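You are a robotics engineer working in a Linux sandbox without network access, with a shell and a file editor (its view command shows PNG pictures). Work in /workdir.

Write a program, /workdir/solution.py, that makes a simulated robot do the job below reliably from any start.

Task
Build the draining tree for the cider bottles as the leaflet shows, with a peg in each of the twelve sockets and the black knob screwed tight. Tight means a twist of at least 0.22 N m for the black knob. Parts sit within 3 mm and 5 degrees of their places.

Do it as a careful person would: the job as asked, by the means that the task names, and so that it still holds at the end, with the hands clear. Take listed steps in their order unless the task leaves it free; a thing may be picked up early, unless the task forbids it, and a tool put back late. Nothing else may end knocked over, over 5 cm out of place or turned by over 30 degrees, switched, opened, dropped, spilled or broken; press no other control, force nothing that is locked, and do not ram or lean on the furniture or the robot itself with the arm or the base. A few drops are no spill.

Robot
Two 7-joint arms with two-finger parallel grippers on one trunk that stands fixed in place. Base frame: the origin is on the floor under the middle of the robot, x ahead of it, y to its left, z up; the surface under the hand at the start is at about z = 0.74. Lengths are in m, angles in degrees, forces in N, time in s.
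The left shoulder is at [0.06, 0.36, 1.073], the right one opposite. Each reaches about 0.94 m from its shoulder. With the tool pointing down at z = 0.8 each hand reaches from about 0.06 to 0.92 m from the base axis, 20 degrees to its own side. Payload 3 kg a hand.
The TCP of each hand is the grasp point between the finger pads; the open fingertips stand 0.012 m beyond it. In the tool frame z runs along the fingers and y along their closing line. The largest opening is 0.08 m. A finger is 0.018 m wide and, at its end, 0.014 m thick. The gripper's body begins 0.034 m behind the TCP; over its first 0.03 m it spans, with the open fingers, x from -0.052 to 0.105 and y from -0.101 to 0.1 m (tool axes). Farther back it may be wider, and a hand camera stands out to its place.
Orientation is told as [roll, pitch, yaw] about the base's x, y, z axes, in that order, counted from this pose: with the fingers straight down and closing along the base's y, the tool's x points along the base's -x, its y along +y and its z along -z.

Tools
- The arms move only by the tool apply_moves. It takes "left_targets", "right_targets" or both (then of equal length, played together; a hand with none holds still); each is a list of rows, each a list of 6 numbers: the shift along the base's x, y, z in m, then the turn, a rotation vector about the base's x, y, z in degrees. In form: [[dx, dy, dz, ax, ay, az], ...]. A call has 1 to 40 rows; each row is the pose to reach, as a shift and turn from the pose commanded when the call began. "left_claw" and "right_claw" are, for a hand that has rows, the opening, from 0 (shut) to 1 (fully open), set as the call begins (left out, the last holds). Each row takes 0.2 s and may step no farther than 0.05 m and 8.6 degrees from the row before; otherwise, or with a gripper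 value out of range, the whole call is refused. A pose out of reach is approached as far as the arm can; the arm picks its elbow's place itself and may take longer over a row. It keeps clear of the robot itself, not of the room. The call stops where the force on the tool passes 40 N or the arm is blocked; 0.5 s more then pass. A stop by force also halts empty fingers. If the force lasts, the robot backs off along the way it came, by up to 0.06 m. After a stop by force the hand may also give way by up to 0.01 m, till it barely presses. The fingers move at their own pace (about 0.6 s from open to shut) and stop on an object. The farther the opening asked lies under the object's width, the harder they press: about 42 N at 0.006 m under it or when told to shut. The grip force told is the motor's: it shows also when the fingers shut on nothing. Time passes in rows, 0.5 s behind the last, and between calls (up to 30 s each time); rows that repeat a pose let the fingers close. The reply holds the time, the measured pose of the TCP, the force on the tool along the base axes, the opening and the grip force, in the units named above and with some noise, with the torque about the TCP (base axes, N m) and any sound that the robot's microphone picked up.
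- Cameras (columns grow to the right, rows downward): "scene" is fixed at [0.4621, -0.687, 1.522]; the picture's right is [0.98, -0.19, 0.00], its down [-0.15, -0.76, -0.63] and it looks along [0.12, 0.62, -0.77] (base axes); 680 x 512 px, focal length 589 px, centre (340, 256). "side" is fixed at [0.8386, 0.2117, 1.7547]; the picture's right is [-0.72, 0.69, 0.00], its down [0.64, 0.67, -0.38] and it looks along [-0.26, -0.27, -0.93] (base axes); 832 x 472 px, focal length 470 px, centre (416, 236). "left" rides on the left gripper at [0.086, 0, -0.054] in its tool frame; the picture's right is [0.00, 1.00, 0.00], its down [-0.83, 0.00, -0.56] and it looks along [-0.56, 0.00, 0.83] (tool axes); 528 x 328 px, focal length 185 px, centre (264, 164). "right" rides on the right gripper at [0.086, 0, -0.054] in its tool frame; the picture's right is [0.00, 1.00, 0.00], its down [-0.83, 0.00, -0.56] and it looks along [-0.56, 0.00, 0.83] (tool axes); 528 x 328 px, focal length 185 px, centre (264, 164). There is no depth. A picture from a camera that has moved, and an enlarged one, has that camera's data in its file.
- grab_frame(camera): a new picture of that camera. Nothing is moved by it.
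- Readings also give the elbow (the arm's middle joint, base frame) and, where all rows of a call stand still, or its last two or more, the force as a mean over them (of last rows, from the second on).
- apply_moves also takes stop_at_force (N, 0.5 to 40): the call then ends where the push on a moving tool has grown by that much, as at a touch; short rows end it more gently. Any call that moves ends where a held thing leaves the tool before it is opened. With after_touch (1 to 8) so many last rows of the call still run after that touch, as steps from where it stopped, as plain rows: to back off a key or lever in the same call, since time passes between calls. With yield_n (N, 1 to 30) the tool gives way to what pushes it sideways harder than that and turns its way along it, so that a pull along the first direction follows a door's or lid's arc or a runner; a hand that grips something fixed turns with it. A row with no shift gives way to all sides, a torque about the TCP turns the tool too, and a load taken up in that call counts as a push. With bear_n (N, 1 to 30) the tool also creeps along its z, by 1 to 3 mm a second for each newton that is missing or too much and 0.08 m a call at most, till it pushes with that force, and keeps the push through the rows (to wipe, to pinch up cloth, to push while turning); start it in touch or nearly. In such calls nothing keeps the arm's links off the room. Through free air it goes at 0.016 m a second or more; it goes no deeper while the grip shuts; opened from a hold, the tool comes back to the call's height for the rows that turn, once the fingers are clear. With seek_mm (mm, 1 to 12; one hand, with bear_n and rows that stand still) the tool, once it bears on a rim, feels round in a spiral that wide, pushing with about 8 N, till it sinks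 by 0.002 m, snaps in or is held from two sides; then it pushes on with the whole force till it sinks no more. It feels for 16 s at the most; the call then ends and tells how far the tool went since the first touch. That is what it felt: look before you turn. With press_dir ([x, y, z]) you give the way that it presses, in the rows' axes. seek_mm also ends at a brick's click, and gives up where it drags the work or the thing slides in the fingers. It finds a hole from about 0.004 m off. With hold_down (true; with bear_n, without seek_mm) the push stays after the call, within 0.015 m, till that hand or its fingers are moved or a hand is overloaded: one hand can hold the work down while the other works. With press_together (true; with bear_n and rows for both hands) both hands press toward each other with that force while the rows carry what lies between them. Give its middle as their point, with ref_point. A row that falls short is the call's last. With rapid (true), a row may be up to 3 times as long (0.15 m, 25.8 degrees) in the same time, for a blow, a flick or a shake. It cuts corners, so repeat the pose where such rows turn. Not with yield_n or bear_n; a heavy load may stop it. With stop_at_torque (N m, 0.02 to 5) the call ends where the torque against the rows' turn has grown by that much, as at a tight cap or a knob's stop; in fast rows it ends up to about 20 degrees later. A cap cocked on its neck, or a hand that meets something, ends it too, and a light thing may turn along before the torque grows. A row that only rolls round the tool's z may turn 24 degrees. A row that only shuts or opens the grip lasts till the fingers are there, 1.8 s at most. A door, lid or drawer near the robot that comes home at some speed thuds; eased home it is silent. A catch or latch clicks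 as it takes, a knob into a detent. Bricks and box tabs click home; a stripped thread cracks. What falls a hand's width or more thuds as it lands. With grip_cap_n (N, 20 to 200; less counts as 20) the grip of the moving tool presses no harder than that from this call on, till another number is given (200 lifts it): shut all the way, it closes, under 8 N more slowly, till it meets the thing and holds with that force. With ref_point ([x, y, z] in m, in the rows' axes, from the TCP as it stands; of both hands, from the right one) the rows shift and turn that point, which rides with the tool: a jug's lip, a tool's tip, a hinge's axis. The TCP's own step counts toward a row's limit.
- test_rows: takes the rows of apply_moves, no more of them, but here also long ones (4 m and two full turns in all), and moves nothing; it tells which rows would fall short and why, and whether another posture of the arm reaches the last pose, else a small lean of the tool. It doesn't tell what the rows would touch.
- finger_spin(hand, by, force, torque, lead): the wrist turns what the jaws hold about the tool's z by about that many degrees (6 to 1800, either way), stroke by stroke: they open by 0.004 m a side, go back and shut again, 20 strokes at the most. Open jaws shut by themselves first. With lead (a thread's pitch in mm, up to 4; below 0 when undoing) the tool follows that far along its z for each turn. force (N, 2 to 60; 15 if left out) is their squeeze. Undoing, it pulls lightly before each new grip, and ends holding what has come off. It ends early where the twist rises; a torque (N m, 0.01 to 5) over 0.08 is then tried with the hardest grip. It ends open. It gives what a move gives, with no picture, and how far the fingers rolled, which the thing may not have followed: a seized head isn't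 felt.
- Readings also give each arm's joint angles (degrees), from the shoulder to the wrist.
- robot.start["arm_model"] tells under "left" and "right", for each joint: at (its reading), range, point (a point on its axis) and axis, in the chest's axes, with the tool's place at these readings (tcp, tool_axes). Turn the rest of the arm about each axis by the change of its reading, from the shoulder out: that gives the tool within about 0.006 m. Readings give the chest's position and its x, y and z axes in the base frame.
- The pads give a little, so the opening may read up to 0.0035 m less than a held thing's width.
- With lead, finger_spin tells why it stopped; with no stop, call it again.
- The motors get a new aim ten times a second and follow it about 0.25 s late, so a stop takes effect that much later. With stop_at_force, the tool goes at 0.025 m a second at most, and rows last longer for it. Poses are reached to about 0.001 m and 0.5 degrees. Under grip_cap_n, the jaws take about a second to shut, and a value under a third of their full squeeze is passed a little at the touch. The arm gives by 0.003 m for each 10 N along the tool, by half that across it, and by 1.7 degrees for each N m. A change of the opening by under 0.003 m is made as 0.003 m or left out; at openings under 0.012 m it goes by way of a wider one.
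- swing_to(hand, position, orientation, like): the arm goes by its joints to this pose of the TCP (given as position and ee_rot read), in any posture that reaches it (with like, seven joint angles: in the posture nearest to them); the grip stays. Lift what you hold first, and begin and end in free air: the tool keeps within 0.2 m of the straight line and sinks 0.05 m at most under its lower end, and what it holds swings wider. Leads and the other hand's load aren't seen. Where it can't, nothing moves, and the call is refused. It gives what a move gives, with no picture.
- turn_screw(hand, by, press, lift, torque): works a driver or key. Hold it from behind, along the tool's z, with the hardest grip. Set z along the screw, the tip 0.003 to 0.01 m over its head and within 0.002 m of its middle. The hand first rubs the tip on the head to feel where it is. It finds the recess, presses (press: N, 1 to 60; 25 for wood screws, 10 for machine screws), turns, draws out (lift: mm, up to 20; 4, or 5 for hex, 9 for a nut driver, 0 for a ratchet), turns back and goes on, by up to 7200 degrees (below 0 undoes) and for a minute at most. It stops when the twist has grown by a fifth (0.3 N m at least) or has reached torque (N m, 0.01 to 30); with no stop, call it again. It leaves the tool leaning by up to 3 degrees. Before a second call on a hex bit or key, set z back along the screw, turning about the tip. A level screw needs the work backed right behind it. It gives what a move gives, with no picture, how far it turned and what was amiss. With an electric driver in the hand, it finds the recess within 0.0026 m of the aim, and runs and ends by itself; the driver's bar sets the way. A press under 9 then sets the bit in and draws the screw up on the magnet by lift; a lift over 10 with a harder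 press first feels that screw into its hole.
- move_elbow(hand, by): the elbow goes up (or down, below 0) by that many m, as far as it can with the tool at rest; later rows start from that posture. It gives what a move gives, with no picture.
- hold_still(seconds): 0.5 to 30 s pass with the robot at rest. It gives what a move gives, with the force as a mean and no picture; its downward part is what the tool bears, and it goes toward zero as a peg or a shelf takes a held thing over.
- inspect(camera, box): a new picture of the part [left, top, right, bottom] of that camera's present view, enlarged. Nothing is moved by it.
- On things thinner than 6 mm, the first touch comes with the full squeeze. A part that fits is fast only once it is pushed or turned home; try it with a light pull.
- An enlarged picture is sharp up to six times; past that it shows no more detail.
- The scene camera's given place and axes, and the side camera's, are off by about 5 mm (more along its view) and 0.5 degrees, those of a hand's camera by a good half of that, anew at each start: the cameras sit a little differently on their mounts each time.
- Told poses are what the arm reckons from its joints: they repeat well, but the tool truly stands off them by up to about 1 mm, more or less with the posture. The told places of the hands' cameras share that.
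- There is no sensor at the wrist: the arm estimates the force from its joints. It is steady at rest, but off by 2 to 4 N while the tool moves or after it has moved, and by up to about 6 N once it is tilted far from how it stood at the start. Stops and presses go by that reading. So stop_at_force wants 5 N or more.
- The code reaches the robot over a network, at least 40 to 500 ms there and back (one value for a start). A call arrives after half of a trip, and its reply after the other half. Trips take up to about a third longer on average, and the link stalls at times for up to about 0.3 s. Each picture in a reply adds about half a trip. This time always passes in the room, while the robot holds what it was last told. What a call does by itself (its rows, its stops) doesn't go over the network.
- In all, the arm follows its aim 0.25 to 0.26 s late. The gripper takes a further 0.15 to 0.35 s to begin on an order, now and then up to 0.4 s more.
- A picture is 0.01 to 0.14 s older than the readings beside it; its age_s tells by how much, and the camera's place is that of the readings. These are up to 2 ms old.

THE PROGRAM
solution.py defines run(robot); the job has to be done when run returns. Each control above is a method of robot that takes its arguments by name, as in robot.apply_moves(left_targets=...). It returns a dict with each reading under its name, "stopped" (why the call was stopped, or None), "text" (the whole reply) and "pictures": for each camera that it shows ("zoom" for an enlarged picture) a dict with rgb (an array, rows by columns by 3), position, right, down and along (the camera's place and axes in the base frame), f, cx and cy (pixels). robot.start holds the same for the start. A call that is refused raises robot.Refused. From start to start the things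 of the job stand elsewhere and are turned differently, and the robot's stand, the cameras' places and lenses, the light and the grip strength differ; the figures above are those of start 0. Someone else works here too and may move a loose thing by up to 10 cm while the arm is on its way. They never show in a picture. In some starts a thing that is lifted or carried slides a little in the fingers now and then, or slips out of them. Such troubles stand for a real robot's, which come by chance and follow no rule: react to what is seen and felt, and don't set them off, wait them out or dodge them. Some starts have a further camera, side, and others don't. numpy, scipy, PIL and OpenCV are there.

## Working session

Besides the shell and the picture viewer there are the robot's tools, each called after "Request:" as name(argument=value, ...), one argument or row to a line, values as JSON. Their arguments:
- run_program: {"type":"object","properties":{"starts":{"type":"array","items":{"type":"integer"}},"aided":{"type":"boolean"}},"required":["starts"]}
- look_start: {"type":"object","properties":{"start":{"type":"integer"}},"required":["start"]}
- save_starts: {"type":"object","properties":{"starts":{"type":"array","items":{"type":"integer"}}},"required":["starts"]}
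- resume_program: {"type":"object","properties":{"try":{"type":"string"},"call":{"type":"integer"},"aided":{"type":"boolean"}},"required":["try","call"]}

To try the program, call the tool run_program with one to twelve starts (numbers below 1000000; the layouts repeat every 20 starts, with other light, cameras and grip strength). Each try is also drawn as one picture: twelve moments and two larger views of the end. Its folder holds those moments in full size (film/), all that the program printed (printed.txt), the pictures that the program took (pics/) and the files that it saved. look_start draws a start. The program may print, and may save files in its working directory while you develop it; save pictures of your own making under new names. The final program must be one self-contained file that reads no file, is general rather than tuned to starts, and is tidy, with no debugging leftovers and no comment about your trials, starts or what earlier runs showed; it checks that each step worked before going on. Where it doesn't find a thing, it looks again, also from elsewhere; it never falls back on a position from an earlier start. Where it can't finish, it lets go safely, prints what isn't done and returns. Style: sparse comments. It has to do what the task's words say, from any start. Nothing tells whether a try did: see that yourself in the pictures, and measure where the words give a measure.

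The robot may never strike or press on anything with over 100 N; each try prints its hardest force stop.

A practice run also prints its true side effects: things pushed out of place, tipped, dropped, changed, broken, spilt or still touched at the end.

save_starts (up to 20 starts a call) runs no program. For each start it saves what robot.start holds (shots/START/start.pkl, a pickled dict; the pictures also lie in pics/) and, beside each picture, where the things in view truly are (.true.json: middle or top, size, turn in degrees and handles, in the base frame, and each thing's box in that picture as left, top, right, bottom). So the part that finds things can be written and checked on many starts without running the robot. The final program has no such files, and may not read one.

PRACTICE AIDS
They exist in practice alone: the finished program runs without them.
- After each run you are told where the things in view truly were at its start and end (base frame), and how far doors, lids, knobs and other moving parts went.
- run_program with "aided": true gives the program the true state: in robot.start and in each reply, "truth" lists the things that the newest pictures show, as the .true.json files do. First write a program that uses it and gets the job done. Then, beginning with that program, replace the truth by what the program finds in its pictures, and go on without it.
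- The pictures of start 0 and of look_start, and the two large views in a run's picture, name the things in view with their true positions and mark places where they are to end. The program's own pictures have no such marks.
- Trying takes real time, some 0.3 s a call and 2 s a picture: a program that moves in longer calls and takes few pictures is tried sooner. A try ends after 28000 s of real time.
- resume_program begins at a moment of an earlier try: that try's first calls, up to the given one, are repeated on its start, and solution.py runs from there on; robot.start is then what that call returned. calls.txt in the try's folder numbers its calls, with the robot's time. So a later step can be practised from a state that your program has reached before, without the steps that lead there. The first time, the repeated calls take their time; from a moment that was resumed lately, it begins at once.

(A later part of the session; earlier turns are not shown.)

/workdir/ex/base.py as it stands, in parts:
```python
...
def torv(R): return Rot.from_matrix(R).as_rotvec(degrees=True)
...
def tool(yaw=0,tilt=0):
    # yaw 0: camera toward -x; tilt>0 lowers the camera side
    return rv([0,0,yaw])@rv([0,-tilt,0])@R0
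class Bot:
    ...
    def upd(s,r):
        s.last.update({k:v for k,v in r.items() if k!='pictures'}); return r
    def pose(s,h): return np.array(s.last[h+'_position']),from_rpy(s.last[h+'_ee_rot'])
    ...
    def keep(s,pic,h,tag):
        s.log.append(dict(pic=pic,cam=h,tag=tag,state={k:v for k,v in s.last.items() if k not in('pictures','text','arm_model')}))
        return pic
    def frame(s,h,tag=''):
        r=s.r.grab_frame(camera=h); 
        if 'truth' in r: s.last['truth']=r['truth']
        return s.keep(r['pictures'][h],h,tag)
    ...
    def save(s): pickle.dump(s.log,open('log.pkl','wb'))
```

View /workdir/v/a.png

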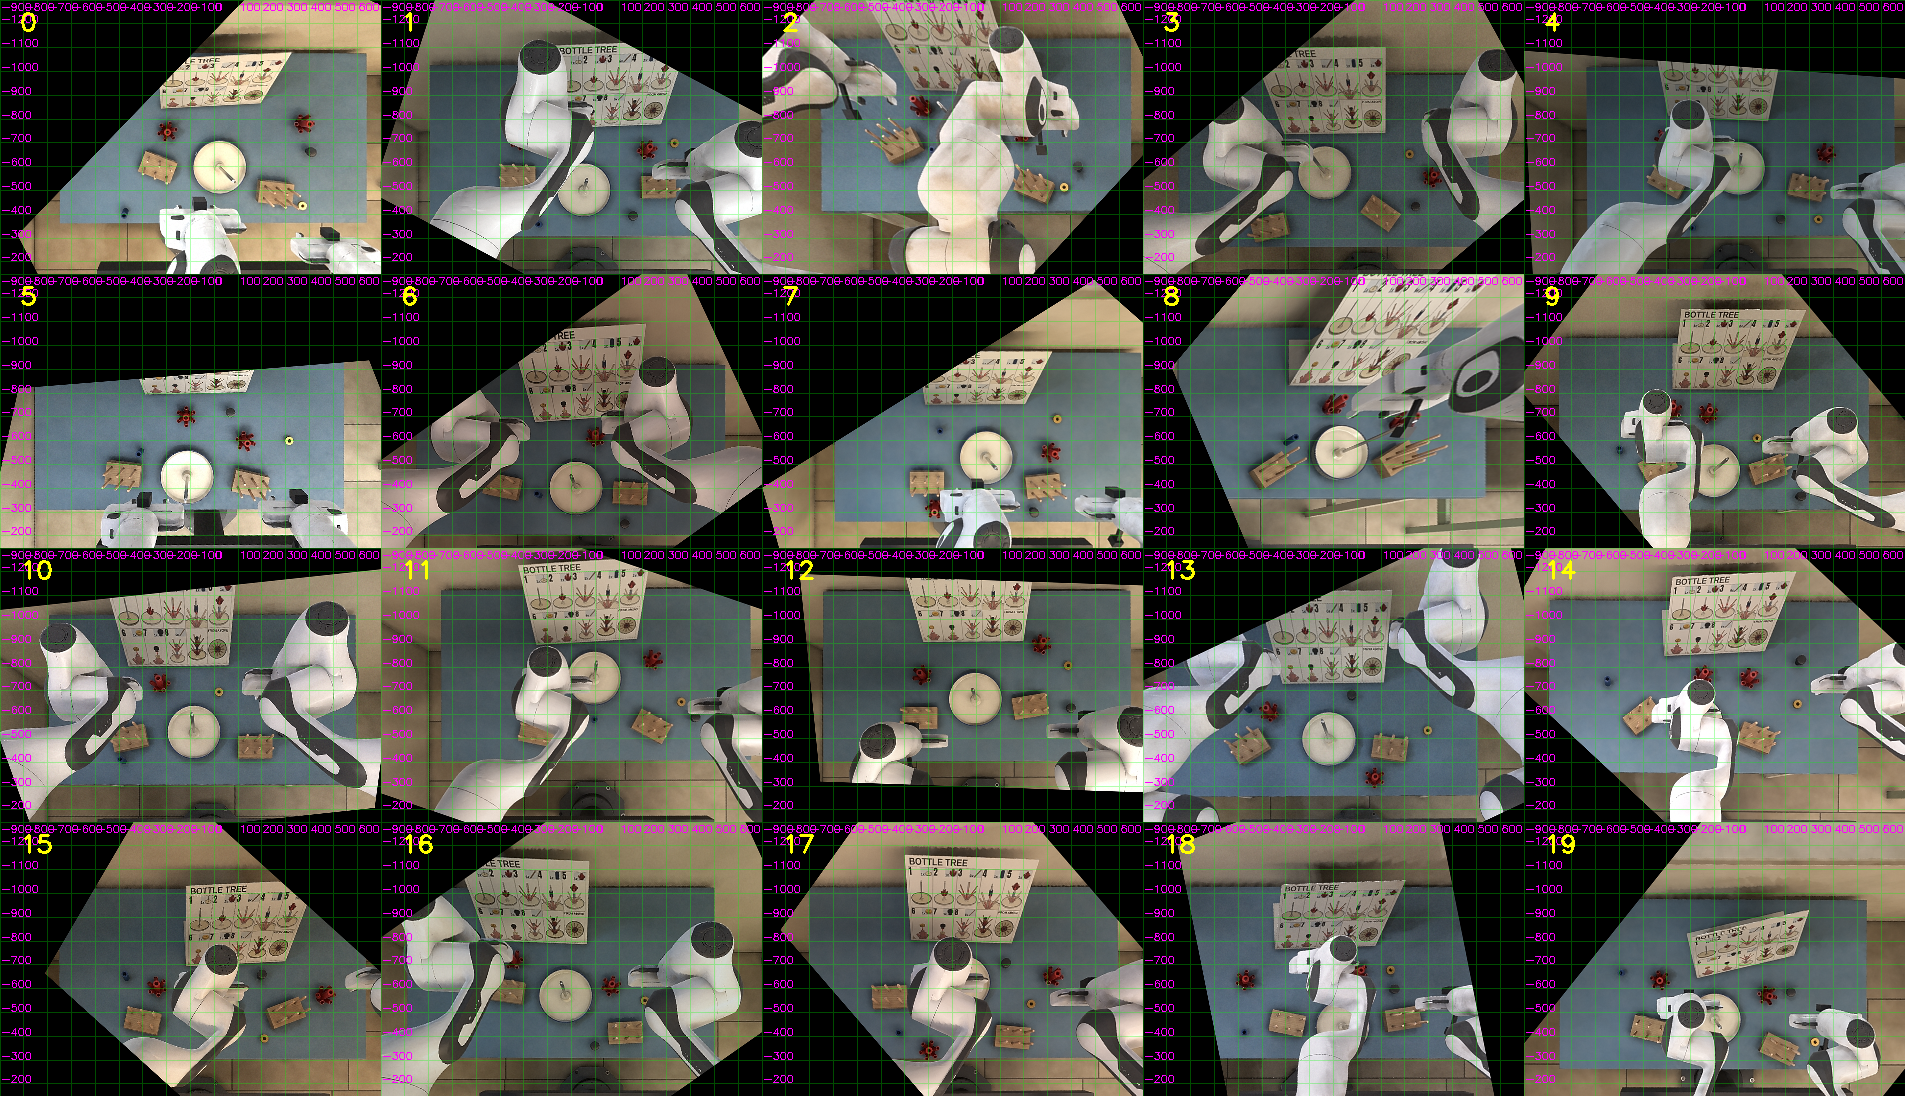

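```bash
cd /workdir; cat > ex/e4.py <<'EOF'
def run(robot):
    b=Bot(robot)
    try:
        for tgt in ('up','go'):
            A={}
            for h,y in (('left',0.30),('right',-0.22)):
                p,R=b.pose(h)
                d,w=(np.array([0,0,1.13-p[2]]),np.zeros(3)) if tgt=='up' else (np.array([0.63,y,1.15])-p,torv(tool(0,-28)@R.T))
                n=4 if tgt=='up' else 10
                A[h+'_targets']=[[float(x) for x in np.r_[d,w]*k/n] for k in range(1,n+1)]
            b.upd(robot.apply_moves(**A))
        for h in('left','right'):
            b.frame(h,'survey')
        for h in('left','right'):
            b.keep(robot.inspect(camera=h,box=[120,190,408,300])['pictures']['zoom'],h,'fingers')
        b.upd(robot.apply_moves(left_targets=[[0]*6],right_targets=[[0]*6],left_claw=0.25,right_claw=0.25))
        for h in('left','right'):
            b.keep(robot.inspect(camera=h,box=[194,195,334,282])['pictures']['zoom'],h,'fingers')
        b.frame('scene','survey')
    finally:
        b.save()
EOF
cat ex/base.py ex/e4.py > solution.py
```

```text
(no output)
```

Request:
run_program(
  starts=[20,21,22,23,24,25,26,27,28,29],
  aided=true,
)

```text
start 20: the program ran to its end; ended at 9 s after 10 calls; force stops 0; side effects: none; picture: runs/007_start20/film.png
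truly, at the start (base frame, m): enamel drip dish middle [0.602, -0.02, 0.856], turned -72.0 degrees; six-socket hub middle [0.75, 0.197, 0.773], turned 104.0 degrees; tree peg middle [0.598, 0.29, 0.799], turned -111.0 degrees; tree peg middle [0.581, 0.245, 0.799], turned -111.0 degrees; tree peg middle [0.564, 0.2, 0.799], turned -111.0 degrees; tree peg middle [0.643, 0.273, 0.799], turned -111.0 degrees; tree peg middle [0.626, 0.228, 0.799], turned -111.0 degrees; tree peg middle [0.608, 0.183, 0.799], turned -111.0 degrees; six-socket hub middle [0.782, -0.366, 0.773], turned 152.0 degrees; tree peg middle [0.477, -0.2, 0.799], turned -96.0 degrees; tree peg middle [0.472, -0.248, 0.799], turned -96.0 degrees; tree peg middle [0.466, -0.295, 0.799], turned -96.0 degrees; tree peg middle [0.525, -0.205, 0.799], turned -96.0 degrees; tree peg middle [0.519, -0.253, 0.799], turned -96.0 degrees; tree peg middle [0.514, -0.301, 0.799], turned -96.0 degrees; blue spacer middle [0.413, 0.372, 0.762], turned 160.0 degrees
truly, at the end (base frame, m): enamel drip dish middle [0.602, -0.02, 0.856], turned -72.0 degrees; six-socket hub middle [0.75, 0.197, 0.773], turned 104.0 degrees; tree peg middle [0.598, 0.29, 0.799], turned -111.0 degrees; tree peg middle [0.581, 0.245, 0.799], turned -111.0 degrees; tree peg middle [0.564, 0.2, 0.799], turned -111.0 degrees; tree peg middle [0.643, 0.273, 0.799], turned -111.0 degrees; tree peg middle [0.626, 0.228, 0.799], turned -111.0 degrees; tree peg middle [0.608, 0.183, 0.799], turned -111.0 degrees; six-socket hub middle [0.782, -0.366, 0.773], turned 152.0 degrees; tree peg middle [0.477, -0.2, 0.799], turned -96.0 degrees; tree peg middle [0.472, -0.248, 0.799], turned -96.0 degrees; tree peg middle [0.466, -0.295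, 0.799], turned -96.0 degrees; tree peg middle [0.525, -0.205, 0.799], turned -96.0 degrees; tree peg middle [0.519, -0.253, 0.799], turned -96.0 degrees; tree peg middle [0.514, -0.301, 0.799], turned -96.0 degrees; blue spacer middle [0.413, 0.372, 0.762], turned 160.0 degrees

start 21: the program ran to its end; ended at 9 s after 10 calls; force stops 0; side effects: none; picture: runs/007_start21/film.png
truly, at the start (base frame, m): enamel drip dish middle [0.5, 0.054, 0.856], turned -117.0 degrees; six-socket hub middle [0.703, 0.317, 0.773], turned -53.0 degrees; tree peg middle [0.532, 0.372, 0.799], turned -92.0 degrees; tree peg middle [0.531, 0.324, 0.799], turned -92.0 degrees; tree peg middle [0.529, 0.276, 0.799], turned -92.0 degrees; tree peg middle [0.58, 0.37, 0.799], turned -92.0 degrees; tree peg middle [0.579, 0.322, 0.799], turned -92.0 degrees; tree peg middle [0.577, 0.274, 0.799], turned -92.0 degrees; six-socket hub middle [0.662, -0.205, 0.773], turned -22.0 degrees; tree peg middle [0.487, -0.204, 0.799], turned -89.0 degrees; tree peg middle [0.487, -0.252, 0.799], turned -89.0 degrees; tree peg middle [0.488, -0.3, 0.799], turned -89.0 degrees; tree peg middle [0.535, -0.203, 0.799], turned -89.0 degrees; tree peg middle [0.535, -0.251, 0.799], turned -89.0 degrees; tree peg middle [0.536, -0.299, 0.799], turned -89.0 degrees; blue spacer middle [0.359, 0.238, 0.762], turned 32.0 degrees
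truly, at the end (base frame, m): enamel drip dish middle [0.5, 0.054, 0.856], turned -117.0 degrees; six-socket hub middle [0.703, 0.317, 0.773], turned -53.0 degrees; tree peg middle [0.532, 0.372, 0.799], turned -92.0 degrees; tree peg middle [0.531, 0.324, 0.799], turned -92.0 degrees; tree peg middle [0.529, 0.276, 0.799], turned -92.0 degrees; tree peg middle [0.58, 0.37, 0.799], turned -92.0 degrees; tree peg middle [0.579, 0.322, 0.799], turned -92.0 degrees; tree peg middle [0.577, 0.274, 0.799], turned -92.0 degrees; six-socket hub middle [0.662, -0.205, 0.773], turned -22.0 degrees; tree peg middle [0.487, -0.204, 0.799], turned -89.0 degrees; tree peg middle [0.487, -0.252, 0.799], turned -89.0 degrees; tree peg middle [0.488, -0.3, 0.799], turned -89.0 degrees; tree peg middle [0.535, -0.203, 0.799], turned -89.0 degrees; tree peg middle [0.535, -0.251, 0.799], turned -89.0 degrees; tree peg middle [0.536, -0.299, 0.799], turned -89.0 degrees; blue spacer middle [0.359, 0.238, 0.762], turned 32.0 degrees

start 22: the program ran to its end; ended at 11 s after 10 calls; force stops 0; side effects: none; picture: runs/007_start22/film.png
truly, at the start (base frame, m): enamel drip dish middle [0.685, -0.008, 0.856], turned 98.0 degrees; six-socket hub middle [0.828, 0.21, 0.773], turned -9.0 degrees; tree peg middle [0.629, 0.326, 0.799], turned -64.0 degrees; tree peg middle [0.65, 0.283, 0.799], turned -64.0 degrees; tree peg middle [0.671, 0.24, 0.799], turned -64.0 degrees; tree peg middle [0.672, 0.347, 0.799], turned -64.0 degrees; tree peg middle [0.693, 0.304, 0.799], turned -64.0 degrees; tree peg middle [0.714, 0.261, 0.799], turned -64.0 degrees; six-socket hub middle [0.721, -0.198, 0.773], turned 98.0 degrees; tree peg middle [0.497, -0.197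, 0.799], turned -112.0 degrees; tree peg middle [0.479, -0.241, 0.799], turned -112.0 degrees; tree peg middle [0.461, -0.286, 0.799], turned -112.0 degrees; tree peg middle [0.542, -0.215, 0.799], turned -112.0 degrees; tree peg middle [0.523, -0.259, 0.799], turned -112.0 degrees; tree peg middle [0.505, -0.304, 0.799], turned -112.0 degrees; blue spacer middle [0.641, 0.152, 0.762], turned -111.0 degrees
truly, at the end (base frame, m): enamel drip dish middle [0.685, -0.008, 0.856], turned 98.0 degrees; six-socket hub middle [0.828, 0.21, 0.773], turned -9.0 degrees; tree peg middle [0.629, 0.326, 0.799], turned -64.0 degrees; tree peg middle [0.65, 0.283, 0.799], turned -64.0 degrees; tree peg middle [0.671, 0.24, 0.799], turned -64.0 degrees; tree peg middle [0.672, 0.347, 0.799], turned -64.0 degrees; tree peg middle [0.693, 0.304, 0.799], turned -64.0 degrees; tree peg middle [0.714, 0.261, 0.799], turned -64.0 degrees; six-socket hub middle [0.721, -0.198, 0.773], turned 98.0 degrees; tree peg middle [0.497, -0.197, 0.799], turned -112.0 degrees; tree peg middle [0.479, -0.241, 0.799], turned -112.0 degrees; tree peg middle [0.461, -0.286, 0.799], turned -112.0 degrees; tree peg middle [0.542, -0.215, 0.799], turned -112.0 degrees; tree peg middle [0.523, -0.259, 0.799], turned -112.0 degrees; tree peg middle [0.505, -0.304, 0.799], turned -112.0 degrees; blue spacer middle [0.641, 0.152, 0.762], turned -111.0 degrees

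start 23: the program ran to its end; ended at 7 s after 10 calls; force stops 0; side effects: none; picture: runs/007_start23/film.png
truly, at the start (base frame, m): enamel drip dish middle [0.562, 0.131, 0.856], turned -10.0 degrees; six-socket hub middle [0.542, 0.391, 0.773], turned 77.0 degrees; tree peg middle [0.304, 0.397, 0.799], turned -75.0 degrees; tree peg middle [0.316, 0.351, 0.799], turned -75.0 degrees; tree peg middle [0.329, 0.304, 0.799], turned -75.0 degrees; tree peg middle [0.351, 0.409, 0.799], turned -75.0 degrees; tree peg middle [0.363, 0.363, 0.799], turned -75.0 degrees; tree peg middle [0.375, 0.317, 0.799], turned -75.0 degrees; six-socket hub middle [0.543, -0.308, 0.773], turned -115.0 degrees; tree peg middle [0.406, -0.045, 0.799], turned -125.0 degrees; tree peg middle [0.378, -0.084, 0.799], turned -125.0 degrees; tree peg middle [0.35, -0.123, 0.799], turned -125.0 degrees; tree peg middle [0.445, -0.072, 0.799], turned -125.0 degrees; tree peg middle [0.417, -0.111, 0.799], turned -125.0 degrees; tree peg middle [0.389, -0.151, 0.799], turned -125.0 degrees; blue spacer middle [0.694, 0.308, 0.762], turned 50.0 degrees
truly, at the end (base frame, m): enamel drip dish middle [0.562, 0.131, 0.856], turned -10.0 degrees; six-socket hub middle [0.542, 0.391, 0.773], turned 77.0 degrees; tree peg middle [0.304, 0.397, 0.799], turned -75.0 degrees; tree peg middle [0.316, 0.351, 0.799], turned -75.0 degrees; tree peg middle [0.329, 0.304, 0.799], turned -75.0 degrees; tree peg middle [0.351, 0.409, 0.799], turned -75.0 degrees; tree peg middle [0.363, 0.363, 0.799], turned -75.0 degrees; tree peg middle [0.375, 0.317, 0.799], turned -75.0 degrees; six-socket hub middle [0.543, -0.308, 0.773], turned -115.0 degrees; tree peg middle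 [0.406, -0.045, 0.799], turned -125.0 degrees; tree peg middle [0.378, -0.084, 0.799], turned -125.0 degrees; tree peg middle [0.35, -0.123, 0.799], turned -125.0 degrees; tree peg middle [0.445, -0.072, 0.799], turned -125.0 degrees; tree peg middle [0.417, -0.111, 0.799], turned -125.0 degrees; tree peg middle [0.389, -0.151, 0.799], turned -125.0 degrees; blue spacer middle [0.694, 0.308, 0.762], turned 50.0 degrees

start 24: the program ran to its end; ended at 10 s after 10 calls; force stops 0; side effects: none; picture: runs/007_start24/film.png
truly, at the start (base frame, m): enamel drip dish middle [0.591, 0.009, 0.856], turned 117.0 degrees; six-socket hub middle [0.715, 0.313, 0.773], turned 34.0 degrees; tree peg middle [0.541, 0.356, 0.799], turned -119.0 degrees; tree peg middle [0.518, 0.314, 0.799], turned -119.0 degrees; tree peg middle [0.495, 0.272, 0.799], turned -119.0 degrees; tree peg middle [0.583, 0.333, 0.799], turned -119.0 degrees; tree peg middle [0.56, 0.291, 0.799], turned -119.0 degrees; tree peg middle [0.537, 0.249, 0.799], turned -119.0 degrees; six-socket hub middle [0.65, -0.351, 0.773], turned 133.0 degrees; tree peg middle [0.497, -0.219, 0.799], turned -103.0 degrees; tree peg middle [0.486, -0.266, 0.799], turned -103.0 degrees; tree peg middle [0.475, -0.313, 0.799], turned -103.0 degrees; tree peg middle [0.544, -0.23, 0.799], turned -103.0 degrees; tree peg middle [0.533, -0.277, 0.799], turned -103.0 degrees; tree peg middle [0.522, -0.323, 0.799], turned -103.0 degrees; blue spacer middle [0.346, 0.2, 0.762], turned 34.0 degrees
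truly, at the end (base frame, m): enamel drip dish middle [0.591, 0.009, 0.856], turned 117.0 degrees; six-socket hub middle [0.715, 0.313, 0.773], turned 34.0 degrees; tree peg middle [0.541, 0.356, 0.799], turned -119.0 degrees; tree peg middle [0.518, 0.314, 0.799], turned -119.0 degrees; tree peg middle [0.495, 0.272, 0.799], turned -119.0 degrees; tree peg middle [0.583, 0.333, 0.799], turned -119.0 degrees; tree peg middle [0.56, 0.291, 0.799], turned -119.0 degrees; tree peg middle [0.537, 0.249, 0.799], turned -119.0 degrees; six-socket hub middle [0.65, -0.351, 0.773], turned 133.0 degrees; tree peg middle [0.497, -0.219, 0.799], turned -103.0 degrees; tree peg middle [0.486, -0.266, 0.799], turned -103.0 degrees; tree peg middle [0.475, -0.313, 0.799], turned -103.0 degrees; tree peg middle [0.544, -0.23, 0.799], turned -103.0 degrees; tree peg middle [0.533, -0.277, 0.799], turned -103.0 degrees; tree peg middle [0.522, -0.323, 0.799], turned -103.0 degrees; blue spacer middle [0.346, 0.2, 0.762], turned 34.0 degrees

start 25: the program ran to its end; ended at 11 s after 10 calls; force stops 0; side effects: none; picture: runs/007_start25/film.png
truly, at the start (base frame, m): enamel drip dish middle [0.456, 0.111, 0.856], turned -150.0 degrees; six-socket hub middle [0.706, 0.115, 0.773], turned -120.0 degrees; tree peg middle [0.452, 0.424, 0.799], turned -97.0 degrees; tree peg middle [0.446, 0.376, 0.799], turned -97.0 degrees; tree peg middle [0.44, 0.328, 0.799], turned -97.0 degrees; tree peg middle [0.499, 0.418, 0.799], turned -97.0 degrees; tree peg middle [0.494, 0.37, 0.799], turned -97.0 degrees; tree peg middle [0.488, 0.323, 0.799], turned -97.0 degrees; six-socket hub middle [0.604, -0.128, 0.773], turned 15.0 degrees; tree peg middle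 [0.415, -0.096, 0.799], turned -103.0 degrees; tree peg middle [0.405, -0.143, 0.799], turned -103.0 degrees; tree peg middle [0.394, -0.189, 0.799], turned -103.0 degrees; tree peg middle [0.462, -0.107, 0.799], turned -103.0 degrees; tree peg middle [0.451, -0.153, 0.799], turned -103.0 degrees; tree peg middle [0.441, -0.2, 0.799], turned -103.0 degrees; blue spacer middle [0.557, 0.305, 0.762], turned -151.0 degrees
truly, at the end (base frame, m): enamel drip dish middle [0.456, 0.111, 0.856], turned -150.0 degrees; six-socket hub middle [0.706, 0.115, 0.773], turned -120.0 degrees; tree peg middle [0.452, 0.424, 0.799], turned -97.0 degrees; tree peg middle [0.446, 0.376, 0.799], turned -97.0 degrees; tree peg middle [0.44, 0.328, 0.799], turned -97.0 degrees; tree peg middle [0.499, 0.418, 0.799], turned -97.0 degrees; tree peg middle [0.494, 0.37, 0.799], turned -97.0 degrees; tree peg middle [0.488, 0.323, 0.799], turned -97.0 degrees; six-socket hub middle [0.604, -0.128, 0.773], turned 15.0 degrees; tree peg middle [0.415, -0.096, 0.799], turned -103.0 degrees; tree peg middle [0.405, -0.143, 0.799], turned -103.0 degrees; tree peg middle [0.394, -0.189, 0.799], turned -103.0 degrees; tree peg middle [0.462, -0.107, 0.799], turned -103.0 degrees; tree peg middle [0.451, -0.153, 0.799], turned -103.0 degrees; tree peg middle [0.441, -0.2, 0.799], turned -103.0 degrees; blue spacer middle [0.557, 0.305, 0.762], turned -151.0 degrees

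start 26: the program ran to its end; ended at 7 s after 10 calls; force stops 0; side effects: none; picture: runs/007_start26/film.png
truly, at the start (base frame, m): enamel drip dish middle [0.401, 0.078, 0.856], turned -91.0 degrees; six-socket hub middle [0.55, 0.385, 0.773], turned 43.0 degrees; tree peg middle [0.393, 0.433, 0.799], turned -101.0 degrees; tree peg middle [0.384, 0.386, 0.799], turned -101.0 degrees; tree peg middle [0.374, 0.338, 0.799], turned -101.0 degrees; tree peg middle [0.44, 0.423, 0.799], turned -101.0 degrees; tree peg middle [0.431, 0.376, 0.799], turned -101.0 degrees; tree peg middle [0.421, 0.329, 0.799], turned -101.0 degrees; six-socket hub middle [0.608, -0.001, 0.773], turned -71.0 degrees; tree peg middle [0.358, -0.095, 0.799], turned -93.0 degrees; tree peg middle [0.356, -0.143, 0.799], turned -93.0 degrees; tree peg middle [0.353, -0.191, 0.799], turned -93.0 degrees; tree peg middle [0.406, -0.097, 0.799], turned -93.0 degrees; tree peg middle [0.404, -0.145, 0.799], turned -93.0 degrees; tree peg middle [0.401, -0.193, 0.799], turned -93.0 degrees; blue spacer middle [0.374, 0.233, 0.762], turned -134.0 degrees
truly, at the end (base frame, m): enamel drip dish middle [0.401, 0.078, 0.856], turned -91.0 degrees; six-socket hub middle [0.55, 0.385, 0.773], turned 43.0 degrees; tree peg middle [0.393, 0.433, 0.799], turned -101.0 degrees; tree peg middle [0.384, 0.386, 0.799], turned -101.0 degrees; tree peg middle [0.374, 0.338, 0.799], turned -101.0 degrees; tree peg middle [0.44, 0.423, 0.799], turned -101.0 degrees; tree peg middle [0.431, 0.376, 0.799], turned -101.0 degrees; tree peg middle [0.421, 0.329, 0.799], turned -101.0 degrees; six-socket hub middle [0.608, -0.001, 0.773], turned -71.0 degrees; tree peg middle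 [0.358, -0.095, 0.799], turned -93.0 degrees; tree peg middle [0.356, -0.143, 0.799], turned -93.0 degrees; tree peg middle [0.353, -0.191, 0.799], turned -93.0 degrees; tree peg middle [0.406, -0.097, 0.799], turned -93.0 degrees; tree peg middle [0.404, -0.145, 0.799], turned -93.0 degrees; tree peg middle [0.401, -0.193, 0.799], turned -93.0 degrees; blue spacer middle [0.374, 0.233, 0.762], turned -134.0 degrees

start 27: the program ran to its end; ended at 7 s after 10 calls; force stops 0; side effects: none; picture: runs/007_start27/film.png
truly, at the start (base frame, m): enamel drip dish middle [0.536, -0.038, 0.856], turned -68.0 degrees; six-socket hub middle [0.328, 0.173, 0.773], turned 84.0 degrees; tree peg middle [0.411, 0.255, 0.799], turned -90.0 degrees; tree peg middle [0.411, 0.207, 0.799], turned -90.0 degrees; tree peg middle [0.411, 0.159, 0.799], turned -90.0 degrees; tree peg middle [0.459, 0.255, 0.799], turned -90.0 degrees; tree peg middle [0.459, 0.207, 0.799], turned -90.0 degrees; tree peg middle [0.459, 0.159, 0.799], turned -90.0 degrees; six-socket hub middle [0.559, -0.302, 0.773], turned 51.0 degrees; tree peg middle [0.391, -0.227, 0.799], turned -84.0 degrees; tree peg middle [0.396, -0.275, 0.799], turned -84.0 degrees; tree peg middle [0.402, -0.323, 0.799], turned -84.0 degrees; tree peg middle [0.439, -0.222, 0.799], turned -84.0 degrees; tree peg middle [0.444, -0.27, 0.799], turned -84.0 degrees; tree peg middle [0.449, -0.317, 0.799], turned -84.0 degrees; blue spacer middle [0.647, 0.153, 0.762], turned 173.0 degrees
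truly, at the end (base frame, m): enamel drip dish middle [0.536, -0.038, 0.856], turned -68.0 degrees; six-socket hub middle [0.328, 0.173, 0.773], turned 84.0 degrees; tree peg middle [0.411, 0.255, 0.799], turned -90.0 degrees; tree peg middle [0.411, 0.207, 0.799], turned -90.0 degrees; tree peg middle [0.411, 0.159, 0.799], turned -90.0 degrees; tree peg middle [0.459, 0.255, 0.799], turned -90.0 degrees; tree peg middle [0.459, 0.207, 0.799], turned -90.0 degrees; tree peg middle [0.459, 0.159, 0.799], turned -90.0 degrees; six-socket hub middle [0.559, -0.302, 0.773], turned 51.0 degrees; tree peg middle [0.391, -0.227, 0.799], turned -84.0 degrees; tree peg middle [0.396, -0.275, 0.799], turned -84.0 degrees; tree peg middle [0.402, -0.323, 0.799], turned -84.0 degrees; tree peg middle [0.439, -0.222, 0.799], turned -84.0 degrees; tree peg middle [0.444, -0.27, 0.799], turned -84.0 degrees; tree peg middle [0.449, -0.317, 0.799], turned -84.0 degrees; blue spacer middle [0.647, 0.153, 0.762], turned 173.0 degrees

start 28: the program ran to its end; ended at 12 s after 10 calls; force stops 0; side effects: none; picture: runs/007_start28/film.png
truly, at the start (base frame, m): enamel drip dish middle [0.54, 0.088, 0.856], turned -96.0 degrees; six-socket hub middle [0.735, 0.121, 0.773], turned -39.0 degrees; tree peg middle [0.42, 0.402, 0.799], turned -57.0 degrees; tree peg middle [0.447, 0.362, 0.799], turned -57.0 degrees; tree peg middle [0.473, 0.322, 0.799], turned -57.0 degrees; tree peg middle [0.461, 0.428, 0.799], turned -57.0 degrees; tree peg middle [0.487, 0.388, 0.799], turned -57.0 degrees; tree peg middle [0.513, 0.348, 0.799], turned -57.0 degrees; six-socket hub middle [0.662, -0.162, 0.773], turned 65.0 degrees; tree peg middle [0.466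, -0.115, 0.799], turned -58.0 degrees; tree peg middle [0.492, -0.155, 0.799], turned -58.0 degrees; tree peg middle [0.517, -0.196, 0.799], turned -58.0 degrees; tree peg middle [0.507, -0.089, 0.799], turned -58.0 degrees; tree peg middle [0.533, -0.13, 0.799], turned -58.0 degrees; tree peg middle [0.558, -0.171, 0.799], turned -58.0 degrees; blue spacer middle [0.591, 0.297, 0.762], turned 45.0 degrees
truly, at the end (base frame, m): enamel drip dish middle [0.54, 0.088, 0.856], turned -96.0 degrees; six-socket hub middle [0.735, 0.121, 0.773], turned -39.0 degrees; tree peg middle [0.42, 0.402, 0.799], turned -57.0 degrees; tree peg middle [0.447, 0.362, 0.799], turned -57.0 degrees; tree peg middle [0.473, 0.322, 0.799], turned -57.0 degrees; tree peg middle [0.461, 0.428, 0.799], turned -57.0 degrees; tree peg middle [0.487, 0.388, 0.799], turned -57.0 degrees; tree peg middle [0.513, 0.348, 0.799], turned -57.0 degrees; six-socket hub middle [0.662, -0.162, 0.773], turned 65.0 degrees; tree peg middle [0.466, -0.115, 0.799], turned -58.0 degrees; tree peg middle [0.492, -0.155, 0.799], turned -58.0 degrees; tree peg middle [0.517, -0.196, 0.799], turned -58.0 degrees; tree peg middle [0.507, -0.089, 0.799], turned -58.0 degrees; tree peg middle [0.533, -0.13, 0.799], turned -58.0 degrees; tree peg middle [0.558, -0.171, 0.799], turned -58.0 degrees; blue spacer middle [0.591, 0.297, 0.762], turned 45.0 degrees

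start 29: the program ran to its end; ended at 11 s after 10 calls; force stops 0; side effects: none; picture: runs/007_start29/film.png
truly, at the start (base frame, m): enamel drip dish middle [0.469, 0.108, 0.856], turned -3.0 degrees; six-socket hub middle [0.718, 0.279, 0.773], turned 106.0 degrees; tree peg middle [0.448, 0.37, 0.799], turned -62.0 degrees; tree peg middle [0.47, 0.327, 0.799], turned -62.0 degrees; tree peg middle [0.493, 0.285, 0.799], turned -62.0 degrees; tree peg middle [0.49, 0.392, 0.799], turned -62.0 degrees; tree peg middle [0.513, 0.35, 0.799], turned -62.0 degrees; tree peg middle [0.535, 0.307, 0.799], turned -62.0 degrees; six-socket hub middle [0.702, 0.132, 0.773], turned -69.0 degrees; tree peg middle [0.435, -0.076, 0.799], turned -72.0 degrees; tree peg middle [0.45, -0.122, 0.799], turned -72.0 degrees; tree peg middle [0.465, -0.167, 0.799], turned -72.0 degrees; tree peg middle [0.48, -0.061, 0.799], turned -72.0 degrees; tree peg middle [0.496, -0.107, 0.799], turned -72.0 degrees; tree peg middle [0.511, -0.152, 0.799], turned -72.0 degrees; blue spacer middle [0.554, 0.495, 0.762], turned 1.0 degrees
truly, at the end (base frame, m): enamel drip dish middle [0.469, 0.108, 0.856], turned -3.0 degrees; six-socket hub middle [0.718, 0.279, 0.773], turned 106.0 degrees; tree peg middle [0.448, 0.37, 0.799], turned -62.0 degrees; tree peg middle [0.47, 0.327, 0.799], turned -62.0 degrees; tree peg middle [0.493, 0.285, 0.799], turned -62.0 degrees; tree peg middle [0.49, 0.392, 0.799], turned -62.0 degrees; tree peg middle [0.513, 0.35, 0.799], turned -62.0 degrees; tree peg middle [0.535, 0.307, 0.799], turned -62.0 degrees; six-socket hub middle [0.702, 0.132, 0.773], turned -69.0 degrees; tree peg middle [0.435, -0.076,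 0.799], turned -72.0 degrees; tree peg middle [0.45, -0.122, 0.799], turned -72.0 degrees; tree peg middle [0.465, -0.167, 0.799], turned -72.0 degrees; tree peg middle [0.48, -0.061, 0.799], turned -72.0 degrees; tree peg middle [0.496, -0.107, 0.799], turned -72.0 degrees; tree peg middle [0.511, -0.152, 0.799], turned -72.0 degrees; blue spacer middle [0.554, 0.495, 0.762], turned 1.0 degrees
```

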